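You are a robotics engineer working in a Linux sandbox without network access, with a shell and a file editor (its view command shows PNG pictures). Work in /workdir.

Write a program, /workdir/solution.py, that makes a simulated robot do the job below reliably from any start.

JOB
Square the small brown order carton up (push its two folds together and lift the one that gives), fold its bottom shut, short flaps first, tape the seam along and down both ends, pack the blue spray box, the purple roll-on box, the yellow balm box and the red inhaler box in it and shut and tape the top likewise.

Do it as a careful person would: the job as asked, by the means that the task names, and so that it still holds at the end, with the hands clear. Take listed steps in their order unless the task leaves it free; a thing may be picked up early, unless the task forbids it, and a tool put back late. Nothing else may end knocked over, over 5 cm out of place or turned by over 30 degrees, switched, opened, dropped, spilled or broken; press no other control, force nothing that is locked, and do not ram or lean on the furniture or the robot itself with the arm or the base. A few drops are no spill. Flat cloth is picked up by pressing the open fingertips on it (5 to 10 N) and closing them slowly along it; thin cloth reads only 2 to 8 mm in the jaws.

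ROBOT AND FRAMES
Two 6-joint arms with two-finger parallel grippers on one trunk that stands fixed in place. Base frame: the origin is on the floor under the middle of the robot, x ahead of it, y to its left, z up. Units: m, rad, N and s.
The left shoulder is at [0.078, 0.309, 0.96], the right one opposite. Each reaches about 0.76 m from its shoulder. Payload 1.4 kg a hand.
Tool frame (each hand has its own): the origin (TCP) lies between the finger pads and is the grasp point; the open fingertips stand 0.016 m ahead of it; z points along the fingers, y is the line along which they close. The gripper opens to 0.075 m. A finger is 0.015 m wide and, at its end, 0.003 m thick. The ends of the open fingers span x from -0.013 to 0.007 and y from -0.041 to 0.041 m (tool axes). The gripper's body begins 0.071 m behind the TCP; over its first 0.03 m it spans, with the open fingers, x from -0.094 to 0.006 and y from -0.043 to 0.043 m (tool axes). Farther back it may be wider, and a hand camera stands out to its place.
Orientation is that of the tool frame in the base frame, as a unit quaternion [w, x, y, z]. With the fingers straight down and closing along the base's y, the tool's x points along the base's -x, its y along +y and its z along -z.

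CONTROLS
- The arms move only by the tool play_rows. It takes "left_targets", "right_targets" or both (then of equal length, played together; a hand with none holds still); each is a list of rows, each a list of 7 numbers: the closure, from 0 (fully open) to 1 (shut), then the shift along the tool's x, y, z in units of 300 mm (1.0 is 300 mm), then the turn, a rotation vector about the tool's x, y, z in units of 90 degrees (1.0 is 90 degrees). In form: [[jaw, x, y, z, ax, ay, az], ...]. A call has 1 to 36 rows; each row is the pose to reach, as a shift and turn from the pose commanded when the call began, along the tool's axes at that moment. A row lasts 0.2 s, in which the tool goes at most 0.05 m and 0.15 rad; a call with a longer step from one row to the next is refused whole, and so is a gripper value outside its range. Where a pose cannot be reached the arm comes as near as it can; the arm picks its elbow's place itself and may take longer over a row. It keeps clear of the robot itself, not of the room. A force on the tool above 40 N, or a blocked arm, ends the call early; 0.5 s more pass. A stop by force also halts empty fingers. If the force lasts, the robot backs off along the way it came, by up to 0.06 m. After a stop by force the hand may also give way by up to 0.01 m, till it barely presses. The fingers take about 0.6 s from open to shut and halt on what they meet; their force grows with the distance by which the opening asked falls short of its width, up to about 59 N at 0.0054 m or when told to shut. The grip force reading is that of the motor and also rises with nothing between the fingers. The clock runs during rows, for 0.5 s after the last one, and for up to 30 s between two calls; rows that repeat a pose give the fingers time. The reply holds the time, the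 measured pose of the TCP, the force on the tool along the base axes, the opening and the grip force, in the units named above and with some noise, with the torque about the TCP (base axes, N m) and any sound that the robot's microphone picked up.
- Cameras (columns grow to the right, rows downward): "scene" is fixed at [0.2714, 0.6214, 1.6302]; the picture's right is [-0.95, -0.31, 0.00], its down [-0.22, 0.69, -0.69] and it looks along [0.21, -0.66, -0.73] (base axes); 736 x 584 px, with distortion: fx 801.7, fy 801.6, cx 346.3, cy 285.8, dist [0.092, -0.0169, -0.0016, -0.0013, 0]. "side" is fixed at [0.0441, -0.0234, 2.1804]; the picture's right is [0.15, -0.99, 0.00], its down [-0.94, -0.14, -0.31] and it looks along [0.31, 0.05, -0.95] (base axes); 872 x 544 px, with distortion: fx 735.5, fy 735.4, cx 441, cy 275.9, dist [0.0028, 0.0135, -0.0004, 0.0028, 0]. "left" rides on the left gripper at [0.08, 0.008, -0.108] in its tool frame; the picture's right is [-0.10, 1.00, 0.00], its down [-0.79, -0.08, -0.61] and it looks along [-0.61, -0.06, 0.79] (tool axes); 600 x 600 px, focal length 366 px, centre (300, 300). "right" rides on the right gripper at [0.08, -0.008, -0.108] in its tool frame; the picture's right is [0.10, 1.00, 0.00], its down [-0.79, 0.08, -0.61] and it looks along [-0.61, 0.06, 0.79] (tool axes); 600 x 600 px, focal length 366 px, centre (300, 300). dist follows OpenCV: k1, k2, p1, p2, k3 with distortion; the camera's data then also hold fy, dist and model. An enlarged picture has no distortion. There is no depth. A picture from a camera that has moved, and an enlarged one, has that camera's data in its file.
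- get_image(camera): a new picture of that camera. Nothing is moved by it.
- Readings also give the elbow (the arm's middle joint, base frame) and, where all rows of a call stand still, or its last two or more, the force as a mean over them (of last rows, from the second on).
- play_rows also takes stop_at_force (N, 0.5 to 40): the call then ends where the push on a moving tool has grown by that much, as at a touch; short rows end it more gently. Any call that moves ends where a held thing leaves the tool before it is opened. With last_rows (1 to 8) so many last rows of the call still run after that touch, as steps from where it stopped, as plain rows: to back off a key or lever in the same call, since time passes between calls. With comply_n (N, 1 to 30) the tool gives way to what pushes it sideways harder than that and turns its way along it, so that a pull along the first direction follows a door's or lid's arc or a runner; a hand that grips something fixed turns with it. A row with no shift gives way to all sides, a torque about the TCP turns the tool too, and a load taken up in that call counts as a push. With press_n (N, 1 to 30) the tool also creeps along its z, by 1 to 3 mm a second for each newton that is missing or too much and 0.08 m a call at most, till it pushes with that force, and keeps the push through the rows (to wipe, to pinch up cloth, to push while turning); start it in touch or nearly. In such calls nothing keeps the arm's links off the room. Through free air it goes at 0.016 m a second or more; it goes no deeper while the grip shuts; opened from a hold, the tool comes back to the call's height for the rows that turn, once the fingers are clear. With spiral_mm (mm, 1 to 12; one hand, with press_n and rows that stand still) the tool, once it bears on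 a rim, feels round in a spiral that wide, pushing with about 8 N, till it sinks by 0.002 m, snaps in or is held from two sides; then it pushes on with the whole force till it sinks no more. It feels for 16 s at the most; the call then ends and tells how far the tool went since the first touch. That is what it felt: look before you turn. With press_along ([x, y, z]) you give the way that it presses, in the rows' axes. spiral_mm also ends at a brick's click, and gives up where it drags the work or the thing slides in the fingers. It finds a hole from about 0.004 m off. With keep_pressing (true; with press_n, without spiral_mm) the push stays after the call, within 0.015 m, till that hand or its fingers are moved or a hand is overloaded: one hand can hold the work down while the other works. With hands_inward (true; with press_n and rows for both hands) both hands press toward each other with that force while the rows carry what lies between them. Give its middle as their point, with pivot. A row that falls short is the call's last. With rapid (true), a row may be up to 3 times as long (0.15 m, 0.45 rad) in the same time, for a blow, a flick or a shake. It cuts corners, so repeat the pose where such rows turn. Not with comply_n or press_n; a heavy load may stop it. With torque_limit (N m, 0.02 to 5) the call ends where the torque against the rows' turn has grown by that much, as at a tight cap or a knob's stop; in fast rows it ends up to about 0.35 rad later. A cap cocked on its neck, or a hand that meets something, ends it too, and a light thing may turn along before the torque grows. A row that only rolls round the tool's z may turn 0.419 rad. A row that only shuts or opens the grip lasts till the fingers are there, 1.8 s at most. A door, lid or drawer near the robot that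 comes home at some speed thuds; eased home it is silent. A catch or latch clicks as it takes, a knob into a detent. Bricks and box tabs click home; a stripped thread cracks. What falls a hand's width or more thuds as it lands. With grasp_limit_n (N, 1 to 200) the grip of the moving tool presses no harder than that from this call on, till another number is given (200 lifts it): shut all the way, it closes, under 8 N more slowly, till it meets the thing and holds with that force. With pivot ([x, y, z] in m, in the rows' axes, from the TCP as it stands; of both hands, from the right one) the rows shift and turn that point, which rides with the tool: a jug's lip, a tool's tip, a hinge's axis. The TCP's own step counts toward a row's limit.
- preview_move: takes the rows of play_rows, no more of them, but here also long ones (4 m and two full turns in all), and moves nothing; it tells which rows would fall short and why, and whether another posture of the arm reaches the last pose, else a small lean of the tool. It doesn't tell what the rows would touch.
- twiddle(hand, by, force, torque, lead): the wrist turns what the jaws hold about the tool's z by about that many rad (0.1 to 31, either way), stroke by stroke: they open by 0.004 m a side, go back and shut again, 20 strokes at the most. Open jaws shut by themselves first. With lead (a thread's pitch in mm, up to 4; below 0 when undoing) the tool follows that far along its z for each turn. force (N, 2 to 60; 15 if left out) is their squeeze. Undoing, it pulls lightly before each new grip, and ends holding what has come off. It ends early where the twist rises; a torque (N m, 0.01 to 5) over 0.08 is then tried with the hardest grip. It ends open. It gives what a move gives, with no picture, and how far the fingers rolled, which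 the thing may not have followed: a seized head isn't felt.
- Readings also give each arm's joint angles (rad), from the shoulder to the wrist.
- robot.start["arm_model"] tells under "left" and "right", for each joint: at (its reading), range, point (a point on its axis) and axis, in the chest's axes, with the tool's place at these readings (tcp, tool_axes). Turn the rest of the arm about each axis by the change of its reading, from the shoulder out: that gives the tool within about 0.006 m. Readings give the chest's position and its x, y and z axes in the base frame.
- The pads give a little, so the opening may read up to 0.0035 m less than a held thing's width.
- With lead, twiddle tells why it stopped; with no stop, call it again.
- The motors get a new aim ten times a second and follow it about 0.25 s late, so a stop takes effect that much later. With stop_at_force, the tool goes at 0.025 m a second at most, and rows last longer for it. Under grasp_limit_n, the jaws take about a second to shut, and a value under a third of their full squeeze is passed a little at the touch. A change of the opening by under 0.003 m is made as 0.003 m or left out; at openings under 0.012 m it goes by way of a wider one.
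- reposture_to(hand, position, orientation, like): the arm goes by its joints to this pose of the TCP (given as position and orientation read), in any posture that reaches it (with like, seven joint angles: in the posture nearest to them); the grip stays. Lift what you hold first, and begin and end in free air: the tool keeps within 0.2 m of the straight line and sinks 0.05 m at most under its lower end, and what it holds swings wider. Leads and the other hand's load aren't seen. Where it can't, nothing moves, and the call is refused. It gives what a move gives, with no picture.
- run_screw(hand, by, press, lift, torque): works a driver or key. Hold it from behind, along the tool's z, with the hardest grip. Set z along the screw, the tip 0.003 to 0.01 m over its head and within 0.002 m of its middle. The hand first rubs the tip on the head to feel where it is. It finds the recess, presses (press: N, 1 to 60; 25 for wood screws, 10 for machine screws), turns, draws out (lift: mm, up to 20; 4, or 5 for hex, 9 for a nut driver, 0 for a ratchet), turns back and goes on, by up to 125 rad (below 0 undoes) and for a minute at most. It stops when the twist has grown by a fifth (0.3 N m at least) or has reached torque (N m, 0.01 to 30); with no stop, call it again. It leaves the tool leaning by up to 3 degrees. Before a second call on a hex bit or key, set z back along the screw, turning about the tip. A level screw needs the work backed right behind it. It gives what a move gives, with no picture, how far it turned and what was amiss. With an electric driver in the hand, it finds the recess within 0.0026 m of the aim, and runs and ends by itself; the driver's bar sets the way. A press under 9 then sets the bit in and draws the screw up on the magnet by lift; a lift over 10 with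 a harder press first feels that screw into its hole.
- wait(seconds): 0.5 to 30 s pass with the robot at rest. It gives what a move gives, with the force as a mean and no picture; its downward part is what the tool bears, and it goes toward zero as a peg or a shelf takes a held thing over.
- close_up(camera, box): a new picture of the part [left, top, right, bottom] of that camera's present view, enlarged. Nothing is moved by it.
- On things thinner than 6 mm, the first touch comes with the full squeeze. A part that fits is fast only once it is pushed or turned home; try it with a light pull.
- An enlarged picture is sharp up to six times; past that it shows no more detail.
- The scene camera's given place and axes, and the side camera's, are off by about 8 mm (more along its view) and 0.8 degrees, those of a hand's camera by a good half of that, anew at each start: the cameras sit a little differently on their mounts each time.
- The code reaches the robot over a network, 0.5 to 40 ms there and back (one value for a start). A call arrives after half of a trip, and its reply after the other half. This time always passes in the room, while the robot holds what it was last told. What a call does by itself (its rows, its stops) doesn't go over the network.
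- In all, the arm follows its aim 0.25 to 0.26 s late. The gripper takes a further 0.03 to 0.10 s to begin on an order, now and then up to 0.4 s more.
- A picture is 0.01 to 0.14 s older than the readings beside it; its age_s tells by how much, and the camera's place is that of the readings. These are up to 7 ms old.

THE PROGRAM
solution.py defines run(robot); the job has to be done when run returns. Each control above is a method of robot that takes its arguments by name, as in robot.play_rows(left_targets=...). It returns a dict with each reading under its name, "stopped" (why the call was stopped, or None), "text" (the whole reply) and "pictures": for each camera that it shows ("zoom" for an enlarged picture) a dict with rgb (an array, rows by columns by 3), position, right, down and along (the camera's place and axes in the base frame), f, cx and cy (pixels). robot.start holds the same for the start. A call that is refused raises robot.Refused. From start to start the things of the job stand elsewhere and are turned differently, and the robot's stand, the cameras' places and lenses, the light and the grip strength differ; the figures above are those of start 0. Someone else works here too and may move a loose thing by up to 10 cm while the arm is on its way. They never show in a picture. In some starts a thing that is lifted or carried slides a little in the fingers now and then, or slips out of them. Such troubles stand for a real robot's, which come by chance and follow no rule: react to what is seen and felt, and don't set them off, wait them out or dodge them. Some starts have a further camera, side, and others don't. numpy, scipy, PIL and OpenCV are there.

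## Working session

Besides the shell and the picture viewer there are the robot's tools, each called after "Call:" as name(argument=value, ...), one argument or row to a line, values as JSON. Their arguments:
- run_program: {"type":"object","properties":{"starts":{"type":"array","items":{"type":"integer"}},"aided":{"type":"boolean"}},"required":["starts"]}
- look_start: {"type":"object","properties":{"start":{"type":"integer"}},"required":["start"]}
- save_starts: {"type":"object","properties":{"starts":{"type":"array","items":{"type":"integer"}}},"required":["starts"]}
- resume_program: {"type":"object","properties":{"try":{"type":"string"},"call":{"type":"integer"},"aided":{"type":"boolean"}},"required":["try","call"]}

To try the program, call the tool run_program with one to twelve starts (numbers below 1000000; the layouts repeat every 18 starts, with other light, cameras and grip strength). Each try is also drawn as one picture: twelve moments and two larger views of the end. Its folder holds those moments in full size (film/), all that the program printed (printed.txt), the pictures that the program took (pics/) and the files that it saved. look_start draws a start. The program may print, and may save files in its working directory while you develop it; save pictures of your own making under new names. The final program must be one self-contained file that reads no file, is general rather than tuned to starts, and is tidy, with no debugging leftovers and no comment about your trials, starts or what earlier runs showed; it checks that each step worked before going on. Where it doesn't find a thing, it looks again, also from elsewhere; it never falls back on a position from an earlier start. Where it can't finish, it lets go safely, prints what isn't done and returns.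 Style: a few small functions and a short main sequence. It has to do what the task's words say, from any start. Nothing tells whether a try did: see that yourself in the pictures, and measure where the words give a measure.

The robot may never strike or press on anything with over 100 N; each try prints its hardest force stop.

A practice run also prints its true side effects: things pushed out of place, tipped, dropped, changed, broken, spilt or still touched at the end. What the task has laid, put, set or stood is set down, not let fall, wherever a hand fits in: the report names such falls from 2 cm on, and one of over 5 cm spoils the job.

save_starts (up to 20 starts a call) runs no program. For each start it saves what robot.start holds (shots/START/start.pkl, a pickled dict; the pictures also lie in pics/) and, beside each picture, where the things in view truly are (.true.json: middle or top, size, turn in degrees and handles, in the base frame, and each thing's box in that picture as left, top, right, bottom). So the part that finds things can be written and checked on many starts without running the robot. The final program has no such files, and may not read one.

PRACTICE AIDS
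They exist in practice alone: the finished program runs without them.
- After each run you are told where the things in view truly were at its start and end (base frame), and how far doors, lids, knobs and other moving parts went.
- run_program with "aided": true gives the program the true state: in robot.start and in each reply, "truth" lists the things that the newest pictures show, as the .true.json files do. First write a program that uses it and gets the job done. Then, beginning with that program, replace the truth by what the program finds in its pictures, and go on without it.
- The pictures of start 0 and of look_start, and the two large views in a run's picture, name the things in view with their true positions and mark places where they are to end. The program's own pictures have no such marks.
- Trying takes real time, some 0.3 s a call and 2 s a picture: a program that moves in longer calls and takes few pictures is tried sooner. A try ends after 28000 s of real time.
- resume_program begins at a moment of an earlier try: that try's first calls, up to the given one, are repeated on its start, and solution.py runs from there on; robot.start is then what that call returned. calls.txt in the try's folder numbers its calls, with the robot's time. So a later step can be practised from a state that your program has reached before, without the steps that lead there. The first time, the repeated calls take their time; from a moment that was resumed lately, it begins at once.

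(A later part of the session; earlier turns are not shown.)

```bash
cd /workdir && ls && wc -l src/*.py
```

```text
dev
pics
runs
shots
solution.py
src
start0
tools
v
   86 src/harness.py
  148 src/p1_geometry.py
  340 src/p2_arm.py
  242 src/p3_vision.py
  298 src/p4_things.py
  349 src/p5_boxes.py
   10 src/p9_main.py
 1473 total
```

```bash
cd /workdir && cat src/p1_geometry.py src/p2_arm.py
```

```text
"""Erects an order carton, tapes its bottom, packs four boxes and tapes its top.

Lengths are in metres, forces in newtons, joint angles in radians and all other angles in
degrees. A pose is a 4 x 4 matrix in the base frame. A shape is a set of blocks, given as
(poses, half sizes).
"""
import functools
import itertools

import cv2
import numpy as np
from scipy.optimize import least_squares
from scipy.spatial.transform import Rotation

X, Y, Z = np.eye(3)
TABLE = 0.74


class Trouble(Exception):
    """A step did not work."""


def check(condition, complaint):
    if not condition:
        raise Trouble(complaint)


# ---------------------------------------------------------------------------- geometry

def unit(v):
    return np.asarray(v, float) / np.linalg.norm(v)


def wrap(angle, period=360):
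    return (angle + period / 2) % period - period / 2


def way(heading):
    return np.array([np.cos(np.radians(heading)), np.sin(np.radians(heading)), 0])


def heading_of(v):
    return np.degrees(np.arctan2(v[1], v[0]))


def rotation(vector):
    return cv2.Rodrigues(np.asarray(vector, float))[0]


def rotation_vector(R):
    return Rotation.from_matrix(R[:3, :3]).as_rotvec()


def turn(axis, angle):
    return rotation(unit(axis) * np.radians(angle))


def pose(position, R=np.eye(3)):
    T = np.eye(4)
    T[:3, :3], T[:3, 3] = R, position
    return T


def inverse(T):
    return pose(-T[:3, :3].T @ T[:3, 3], T[:3, :3].T)


def at(T, points):
    return np.asarray(points, float) @ T[:3, :3].T + T[:3, 3]


def shifted(T, shift):
    return pose(T[:3, 3] + shift, T[:3, :3])


def turned(T, axis, angle, about):
    R = turn(axis, angle)
    return pose(about + R @ (T[:3, 3] - about), R @ T[:3, :3])


def nudged(T, x):
    """T shifted by x[:3] and turned by the rotation vector x[3:], in the outer frame's axes."""
    return pose(T[:3, 3] + x[:3], rotation(x[3:6]) @ T[:3, :3])


def difference(A, B):
    """The nudge that leads from A to B."""
    return np.r_[B[:3, 3] - A[:3, 3], rotation_vector(B[:3, :3] @ A[:3, :3].T)]


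def steps_between(A, B, length, angle):
    d = difference(A, B)
    return max(np.linalg.norm(d[:3]) / length, np.degrees(np.linalg.norm(d[3:])) / angle)


def line(A, B, count):
    d = difference(A, B)
    return [nudged(A, d * (k + 1) / count) for k in range(count)]


def pointing(z, y):
    """The rotation whose z axis is z and whose y axis is nearest to y."""
    z = unit(z)
    y = unit(y - z * (y @ z))
    return np.column_stack([np.cross(y, z), y, z])


def facing(heading, pitch, roll=0):
    """A tool that points along heading, pitch below level, with its camera underneath."""
    return turn(Z, heading) @ turn(Y, 90 + pitch) @ turn(Z, roll)


def blocks(*parts):
    """A shape from (pose, size) pairs."""
    return np.array([T for T, _ in parts]), np.array([size for _, size in parts], float) / 2


def moved(shape, T):
    return T @ shape[0], shape[1]


def joined(shapes):
    return tuple(np.concatenate(part) for part in zip(*shapes))


def within(shape, points):
    """Points in the frame of each block."""
    offsets = np.asarray(points)[..., None, :] - shape[0][:, :3, 3]
    return sum(offsets[..., k, None] * shape[0][:, k, :3] for k in range(3))


def gap_to_shape(balls, shape):
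    beyond = np.abs(within(shape, balls[..., :3])) - shape[1]
    distance = np.linalg.norm(np.maximum(beyond, 0), axis=-1) + np.minimum(beyond.max(-1), 0)
    return (distance.min(-1) - balls[..., 3]).min(-1)


def gap_to_balls(balls, others):
    a, b = balls[..., :3], others[..., :3]
    squares = (a * a).sum(-1)[..., None] + (b * b).sum(-1)[..., None, :] - 2 * a @ b.swapaxes(-1, -2)
    return (np.sqrt(np.maximum(squares, 0)) - balls[..., 3:] - others[..., None, :, 3]).min((-1, -2))


def chain(first, last, count):
    """A row of balls, each as x, y, z, radius."""
    return np.linspace(first, last, count)


# ---------------------------------------------------------------------------- the arms

JOINT_LOW = np.array([-2.583, -1.536, 0.035, -1.536, 0.035, -2.059])
JOINT_HIGH = np.array([3.019, 2.059, 3.054, 1.536, 3.106, 2.059])
STIFFNESS = np.array([80, 80, 80, 10, 10, 10])
FRICTION = np.array([0.006, 0.020, 0.017, 0.013, 0.013, 0.013])    # angle by which a joint trails
DROOP = np.array([0, 0.002, 0.004, 0, 0, 0])
BACKLASH = np.radians([0.09, 0.09, 0.03, 0.17, 0.22, 0.25])
UPPER_ARM, FOREARM, WRIST = 0.264, np.array([0.245, 0, 0.06]), 0.0741
FLANGE_TO_TOOL = pose([0.1662, 0, -0.044], turn(Y, 90))
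OPEN = 0.075
TIP = 0.016 * Z
TRUNK = blocks((pose([0.02, 0, 0.82]), (0.3, 0.92, 0.11)), (pose([-0.03, 0, 1.3]), (0.08, 0.08, 1)),
               (pose([0.06, 0.3, 0.92]), (0.11, 0.11, 0.11)),
               (pose([0.06, -0.3, 0.92]), (0.11, 0.11, 0.11)))
LINK_BALLS = (chain([0, 0, 0.12, 0.042], [0, 0, UPPER_ARM, 0.042], 4),
              chain([0.03, 0, 0.05, 0.04], [0.23, 0, 0.06, 0.034], 7),
              np.array([[0, 0, 0, 0.04], [0.05, 0, 0.03, 0.04], [0.074, 0, 0.07, 0.038]]),
              chain([-0.015, 0, 0, 0.038], [0.015, 0, 0, 0.038], 2))


def hand_balls(opening):
    balls = [chain([-0.044, 0, -0.11, 0.035], [-0.044, 0, -0.14, 0.035], 2),
             chain([0, 0, -0.112, 0.015], [0.06, 0, -0.112, 0.013], 4), [[0.082, 0, -0.112, 0.02]]]
    for side in (-1, 1):
        near, far = side * (opening / 2 + 0.002), side * (opening / 2 + 0.012)
        balls += [chain([0, near, 0.012, 0.005], [-0.006, far, -0.055, 0.013], 6),
                  chain([-0.016, near, -0.003, 0.006], [-0.082, far, -0.06, 0.013], 5),
                  chain([-0.075, side * 0.028, -0.086, 0.021], [-0.012, side * 0.028, -0.086, 0.021], 3)]
    return np.concatenate(balls)


def tip_at(point, R, offset=TIP):
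    """The tool pose that puts the fingertips, or another point of the tool, at point."""
    return pose(point - R @ offset, R)


def hinge(axis, angle, offset):
    T = np.zeros(np.shape(angle) + (4, 4))
    i, j = (axis + 1) % 3, (axis + 2) % 3
    T[..., axis, axis] = T[..., 3, 3] = 1
    T[..., i, i] = T[..., j, j] = np.cos(angle)
    T[..., j, i], T[..., i, j] = np.sin(angle), -np.sin(angle)
    T[..., :3, 3] = offset
    return T


class Arm:
    """An arm's geometry, calibration and present orders. Joints and poses are the true ones."""

    def __init__(self, bot, name):
        self.bot, self.name = bot, name
        self.side = 1 if name == 'right' else -1
        self.shoulder = np.array([0.06, -0.3 * self.side, 0.96])
        self.opening, self.cargo, self.offsets = OPEN, np.zeros((0, 4)), np.zeros(6)
        self.weight = self.push = (np.zeros(3), TIP)
        self.restart()
        self.lens = inverse(self.command) @ View(bot.readings['pictures'][name]).stated
        self.calibrate(np.zeros(18))

    def calibrate(self, errors):
        """Errors of the six joints, of the arm's foot and of the camera's mount."""
        self.aim, self.offsets = self.aim + errors[:6] - self.offsets, errors[:6]
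        self.foot = nudged(pose(self.shoulder), errors[6:12]) @ pose(-self.shoulder)
        self.mount = nudged(self.lens, errors[12:])

    def restart(self):
        """Takes the place where the arm is as the one it was told."""
        position, (w, x, y, z) = self.reading('position'), self.reading('orientation')
        self.command = pose(position, Rotation.from_quat([x, y, z, w]).as_matrix())
        self.lead, self.trim = np.zeros(6), np.zeros(6)
        self.aim = self.joints

    def reading(self, what):
        return np.array(self.bot.readings[self.name + '_' + what])

    @property
    def encoders(self):
        return np.delete(self.reading('joint angles'), 2) - BACKLASH * self.lead / FRICTION

    @property
    def joints(self):
        return self.encoders + self.offsets

    @property
    def place(self):
        return self.tool(self.joints)

    @property
    def goal(self):
        return self.tool(self.aim)

    def links(self, q):
        q = np.moveaxis(np.asarray(q), -1, 0)
        upper = hinge(2, self.side * q[0], self.shoulder) @ hinge(1, q[1], 0.02 * X)
        fore = upper @ hinge(1, q[2] - np.pi / 2, UPPER_ARM * Z)
        wrist = fore @ hinge(1, q[3], FOREARM)
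        flange = wrist @ hinge(2, self.side * (np.pi / 2 - q[4]), WRIST * X)
        return upper, fore, wrist, flange, flange @ hinge(0, self.side * q[5], 0) @ FLANGE_TO_TOOL

    def tool(self, q):
        return self.foot @ self.links(q)[-1]

    def solve(self, T):
        """The joints for one pose or many, and how far they are from their limits."""
        F = inverse(self.foot) @ np.asarray(T) @ inverse(FLANGE_TO_TOOL)
        x, y, z = np.moveaxis(F[..., :3, 3] - self.shoulder, -1, 0)
        azimuth = np.arctan2(y, x)
        M = hinge(2, -azimuth, 0) @ F
        pitch, roll = np.arctan2(-M[..., 2, 0], M[..., 0, 0]), np.arctan2(-M[..., 1, 2], M[..., 1, 1])
        out, up = np.hypot(x, y) - 0.02 - WRIST * np.cos(pitch), z + WRIST * np.sin(pitch)
        a, b, span = UPPER_ARM, np.linalg.norm(FOREARM), np.hypot(out, up)
        bend = np.arccos(np.clip((span ** 2 - a * a - b * b) / (2 * a * b), -1, 1))
        lift = np.arctan2(out, up) - np.arctan2(b * np.sin(bend), a + b * np.cos(bend))
        elbow = bend + np.arctan2(FOREARM[2], FOREARM[0])
        q = np.stack([self.side * azimuth, lift, elbow, wrap(pitch - lift - elbow + np.pi / 2, 2 * np.pi),
                      np.pi / 2 - self.side * np.arcsin(np.clip(M[..., 1, 0], -1, 1)), self.side * roll], -1)
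        room = np.minimum(q - self.offsets - JOINT_LOW, JOINT_HIGH - q + self.offsets).min(-1)
        return q, np.minimum(room, (a + b - span - 0.003) * 10)

    def jacobian(self, q):
        T = self.tool(q + np.r_[np.zeros((1, 6)), 1e-5 * np.eye(6)])
        spin = T[1:, :3, :3] @ T[0, :3, :3].T
        return np.c_[T[1:, :3, 3] - T[0, :3, 3], spin[:, [2, 0, 1], [1, 2, 0]]].T / 1e-5

    def balls(self, q, opening=None):
        hand = np.r_[hand_balls(self.opening if opening is None else opening), self.cargo]
        parts = [np.concatenate([local[:, :3] @ F[..., :3, :3].swapaxes(-1, -2) + F[..., None, :3, 3],
                                 np.broadcast_to(local[:, 3:], F.shape[:-2] + (len(local), 1))], -1)
                 for local, F in zip(LINK_BALLS + (hand,), self.foot @ np.array(self.links(q)))]
        return np.concatenate(parts, -2)

    def clearance(self, q, ignore=(), opening=None, alone=False, touch=None):
        """The gap to the nearest thing not named in ignore; the fingers' ends may meet the shape touch."""
        balls = self.balls(q, opening)
        shapes = [shape for name, shape in self.bot.obstacles.items() if name not in ignore]
        gap = gap_to_shape(balls, joined(shapes + [TRUNK]))
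        if touch is not None:
            gap = np.minimum(gap, gap_to_shape(balls[..., balls.reshape(-1, *balls.shape[-2:])[0, :, 3] > 0.009, :], touch))
        other = self.bot.left if self.side > 0 else self.bot.right
        return gap if alone else np.minimum(gap, gap_to_balls(balls, other.balls(other.aim)))

    def rate(self, options, alone=True, **how):
        """For each series of poses its least gap, or a tenth of its joints' room; 0.02 is plenty."""
        q, room = self.solve(options)
        scores = np.minimum(room.min(1) / 10, 0.02)
        good = np.flatnonzero(scores > 0)
        for part in np.array_split(good, len(good) // 100 + 1) if len(good) else ():
            scores[part] = np.minimum(scores[part], self.clearance(q[part], alone=alone, **how).min(1))
        return scores

    def raised(self, T, height):
        """T lifted, and leaned outward as far as the wrist needs it."""
        T = shifted(T, height * Z)
        axis = np.cross(T[:3, 3] - self.shoulder, Z)
        options = np.array([turned(T, axis, angle, T[:3, 3]) for angle in range(0, 45, 2)])
        return options[np.minimum(self.solve(options)[1], 0.06).argmax()]

    def order(self, q):
        """The pose to command for the joints q, with friction and loads allowed for."""
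        self.lead = np.clip(self.lead + 4 * (q - self.aim), -FRICTION, FRICTION)
        self.aim, R = q, self.tool(q)[:3, :3]
        wrench = sum(np.r_[force, np.cross(R @ point, force)] for force, point in (self.weight, self.push))
        told = (q - self.offsets + self.lead * (1 + BACKLASH / FRICTION) - DROOP + self.trim
                + self.jacobian(q).T @ wrench / STIFFNESS)
        told[2] = max(told[2], 0.32)
        return self.links(np.clip(told, JOINT_LOW + 0.005, JOINT_HIGH - 0.005))[-1]

    def correct(self, ignore=()):
        """Adds what the arm is short of its goal to its orders, except along the given ways."""
        J = self.jacobian(self.aim)
        miss = J @ (self.aim - self.joints)
        for direction in ignore:
            miss[:3] -= (miss[:3] @ direction) * direction
        short = np.linalg.solve(J, miss)
        short[np.abs(short) < 0.002] = 0
        back = short * self.lead < 0
        self.trim += np.where(back, 0.4, 0.8) * short
        self.trim *= min(1, 0.05 / max(np.linalg.norm(J[:3] @ self.trim), 1e-9))
        self.lead = np.where(back, np.sign(short) * FRICTION * 0.8, self.lead)
        return np.linalg.norm(miss[:3])

    def move(self, *poses, **how):
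        self.bot.move({self: poses}, **how)

    def move_by(self, shift, **how):
        self.move(shifted(self.goal, shift), **how)

    def settle(self, **how):
        self.bot.settle(self, **how)

    def press(self, force, *poses, point=TIP, **how):
        """Builds up a push on point of the tool, while it goes through the poses."""
        self.bot.move({self: poses}, pushes={self: (force, point)}, **how)

    def set_jaws(self, opening, **how):
        self.opening = opening
        self.bot.send({self: [self.command]}, **how)

    def travel(self, T, opening=None, ignore=()):
        """Goes to T by a way round all known things."""
        goal, room = self.solve(T)
        check(room > -0.01, 'the %s arm cannot reach a pose' % self.name)
        self.opening = self.opening if opening is None else opening
        self.trim, self.push = np.zeros(6), (np.zeros(3), TIP)
        orders = []
        for q in route(lambda q: self.clearance(q, ignore), self.aim, goal):
            count = int(np.abs(q - self.aim).max() / 0.1) + 1
            orders += [self.order(step) for step in np.linspace(self.aim, q, count + 1)[1:]]
        self.bot.send({self: orders})


def route(clearance, start, goal, margin=0.025):
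    """Waypoints in joint space from start to goal, by way of up to two random postures."""
    ends = np.array([start, goal])
    tight = clearance(ends) - 0.003

    def free(a, b):
        q = np.linspace(a, b, int(np.abs(b - a).max() / 0.04) + 2)
        needed = (tight + 0.06 * np.abs(q[:, None] - ends).max(-1)).min(-1)
        return (clearance(q) > np.minimum(needed, margin)).all()

    def length(*path):
        return np.linalg.norm(np.diff([start, *path, goal], axis=0) * [2, 2, 2, 1, 1, 0.5], axis=1).sum()

    if free(start, goal):
        return [goal]
    random = np.random.default_rng(0)
    for spread in (0.15, 0.25, 0.35, 0.5, 0.5, 0.7):
        vias = start + random.uniform(-0.2, 1.2, (80, 1)).clip(0, 1) * (goal - start)
        vias = np.clip(vias + random.normal(0, spread, vias.shape), JOINT_LOW + 0.15, JOINT_HIGH - 0.15)
        vias = sorted(vias[(clearance(vias) > margin) & (vias[:, 2] > 0.5)], key=length)
        firsts, lasts = [], []
        for q in vias:
            ways = free(start, q), free(q, goal)
            if all(ways):
                return [q, goal]
            firsts += [q] * int(ways[0])
            lasts += [q] * int(ways[1])
        for a, b in sorted(itertools.product(firsts, lasts), key=lambda pair: length(*pair))[:60]:
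            if free(a, b):
                return [a, b, goal]
    raise Trouble('there is no free way for an arm')


class Bot:
    """Both arms, the cameras and what is known of the things around."""

    def __init__(self, robot):
        self.robot, self.readings = robot, robot.start
        self.arms = self.left, self.right = Arm(self, 'left'), Arm(self, 'right')
        self.obstacles, self.places, self.heard = {}, {}, []
        self.fixed = {name: View(picture) for name, picture in robot.start['pictures'].items()
                      if name not in ('left', 'right')}
        self.tints, self.flat = {}, {}

    def send(self, orders, **options):
        """Plays commanded poses, given as equally long lists by arm."""
        paths = {arm: [arm.command] for arm in orders}
        for poses in zip(*orders.values()):
            count = int(max(steps_between(paths[arm][-1], T, 0.048, 8.3) for arm, T in zip(orders, poses))) + 1
            for arm, T in zip(orders, poses):
                paths[arm] += line(paths[arm][-1], T, count)
        for first in range(1, len(next(iter(paths.values()))), 36):
            rows = {}
            for arm, path in paths.items():
                local = inverse(arm.command) @ np.array(path[first:first + 36])
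                rows[arm.name + '_targets'] = [
                    [1 - arm.opening / OPEN] + (T[:3, 3] / 0.3).tolist()
                    + (rotation_vector(T) / (np.pi / 2)).tolist() for T in local]
                arm.command = path[first:first + 36][-1]
            self.take(self.robot.play_rows(**rows, **options), orders)

    def take(self, reply, arms=()):
        self.readings = reply
        self.heard += [text for text in reply['text'].splitlines() if text.startswith('heard')]
        if reply['stopped'] or 'out of reach' in reply['text']:
            for arm in arms:
                arm.push = (np.zeros(3), TIP)
                arm.restart()
            raise Trouble('a move ended early: %s' % (reply['stopped'] or 'out of reach'))

    def wait(self, seconds):
        self.take(self.robot.wait(seconds=seconds))

    def move(self, paths, step=0.025, angle=6, pushes=None, opening=None):
        """Moves hands together in straight lines through their poses; pushes grow on the way."""
        legs = max(1, *map(len, paths.values()))
        stops = {arm: ([arm.goal, *poses] + [(arm.goal, *poses)[-1]] * legs)[:legs + 1]
                 for arm, poses in paths.items()}
        counts = [int(max(steps_between(T[k], T[k + 1], step, angle) for T in stops.values())) + (3 if pushes else 1)
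                  for k in range(legs)]
        plans = {arm: arm.solve(sum((line(T[k], T[k + 1], counts[k]) for k in range(legs)), []))
                 for arm, T in stops.items()}
        for arm, (_, room) in plans.items():
            check(room.min() > -0.04, 'the %s arm cannot follow a path' % arm.name)
        orders = {}
        for arm, (joints, _) in plans.items():
            force, point = (pushes or {}).get(arm, arm.push)
            arm.opening = arm.opening if opening is None else opening
            orders[arm] = []
            for q, present in zip(joints, np.linspace(arm.push[0], force, len(joints) + 1)[1:]):
                arm.push = (present, point)
                orders[arm].append(arm.order(q))
        self.send(orders)

    def settle(self, *arms, ignore=(), rounds=3, tolerance=0.0015):
        for _ in range(rounds):
            before = [(arm.lead, arm.trim.copy()) for arm in arms]
            if max([arm.correct(ignore) for arm in arms]) < tolerance:
                for arm, (lead, trim) in zip(arms, before):
                    arm.lead, arm.trim = lead, trim
                return
            self.send({arm: [arm.order(arm.aim)] for arm in arms})

    def look(self, arm):
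        picture = self.robot.get_image(camera=arm.name)['pictures'][arm.name]
        return self.view(picture, arm.name, arm.place @ arm.mount)

    def look_fixed(self, target=None, radius=0.2):
        """Views of the fixed cameras, enlarged around target if there is one."""
        views = []
        for name, whole in self.fixed.items():
            if target is None:
                picture = self.robot.get_image(camera=name)['pictures'][name]
            else:
                size = np.array(whole.rgb.shape[1::-1])
                reach = radius * whole.focus[0] / np.linalg.norm(whole.place[:3, 3] - target)
                half = size / 2 * np.clip(2 * reach / size[1], 1 / 6, 0.99)
                middle = np.clip(whole.project(target), half, size - half)
                box = np.r_[middle - half, middle + half].astype(int).tolist()
                picture = self.robot.close_up(camera=name, box=box)['pictures']['zoom']
            views.append(self.view(picture, name, whole.place @ inverse(whole.stated) @ View(picture).stated))
        return views

    def view(self, picture, camera, place):
        blockers = np.concatenate([arm.balls(arm.joints)[:-len(arm.cargo) or None] for arm in self.arms])
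        return View(picture, camera, place, blockers, self.tints.get(camera, 1))
```

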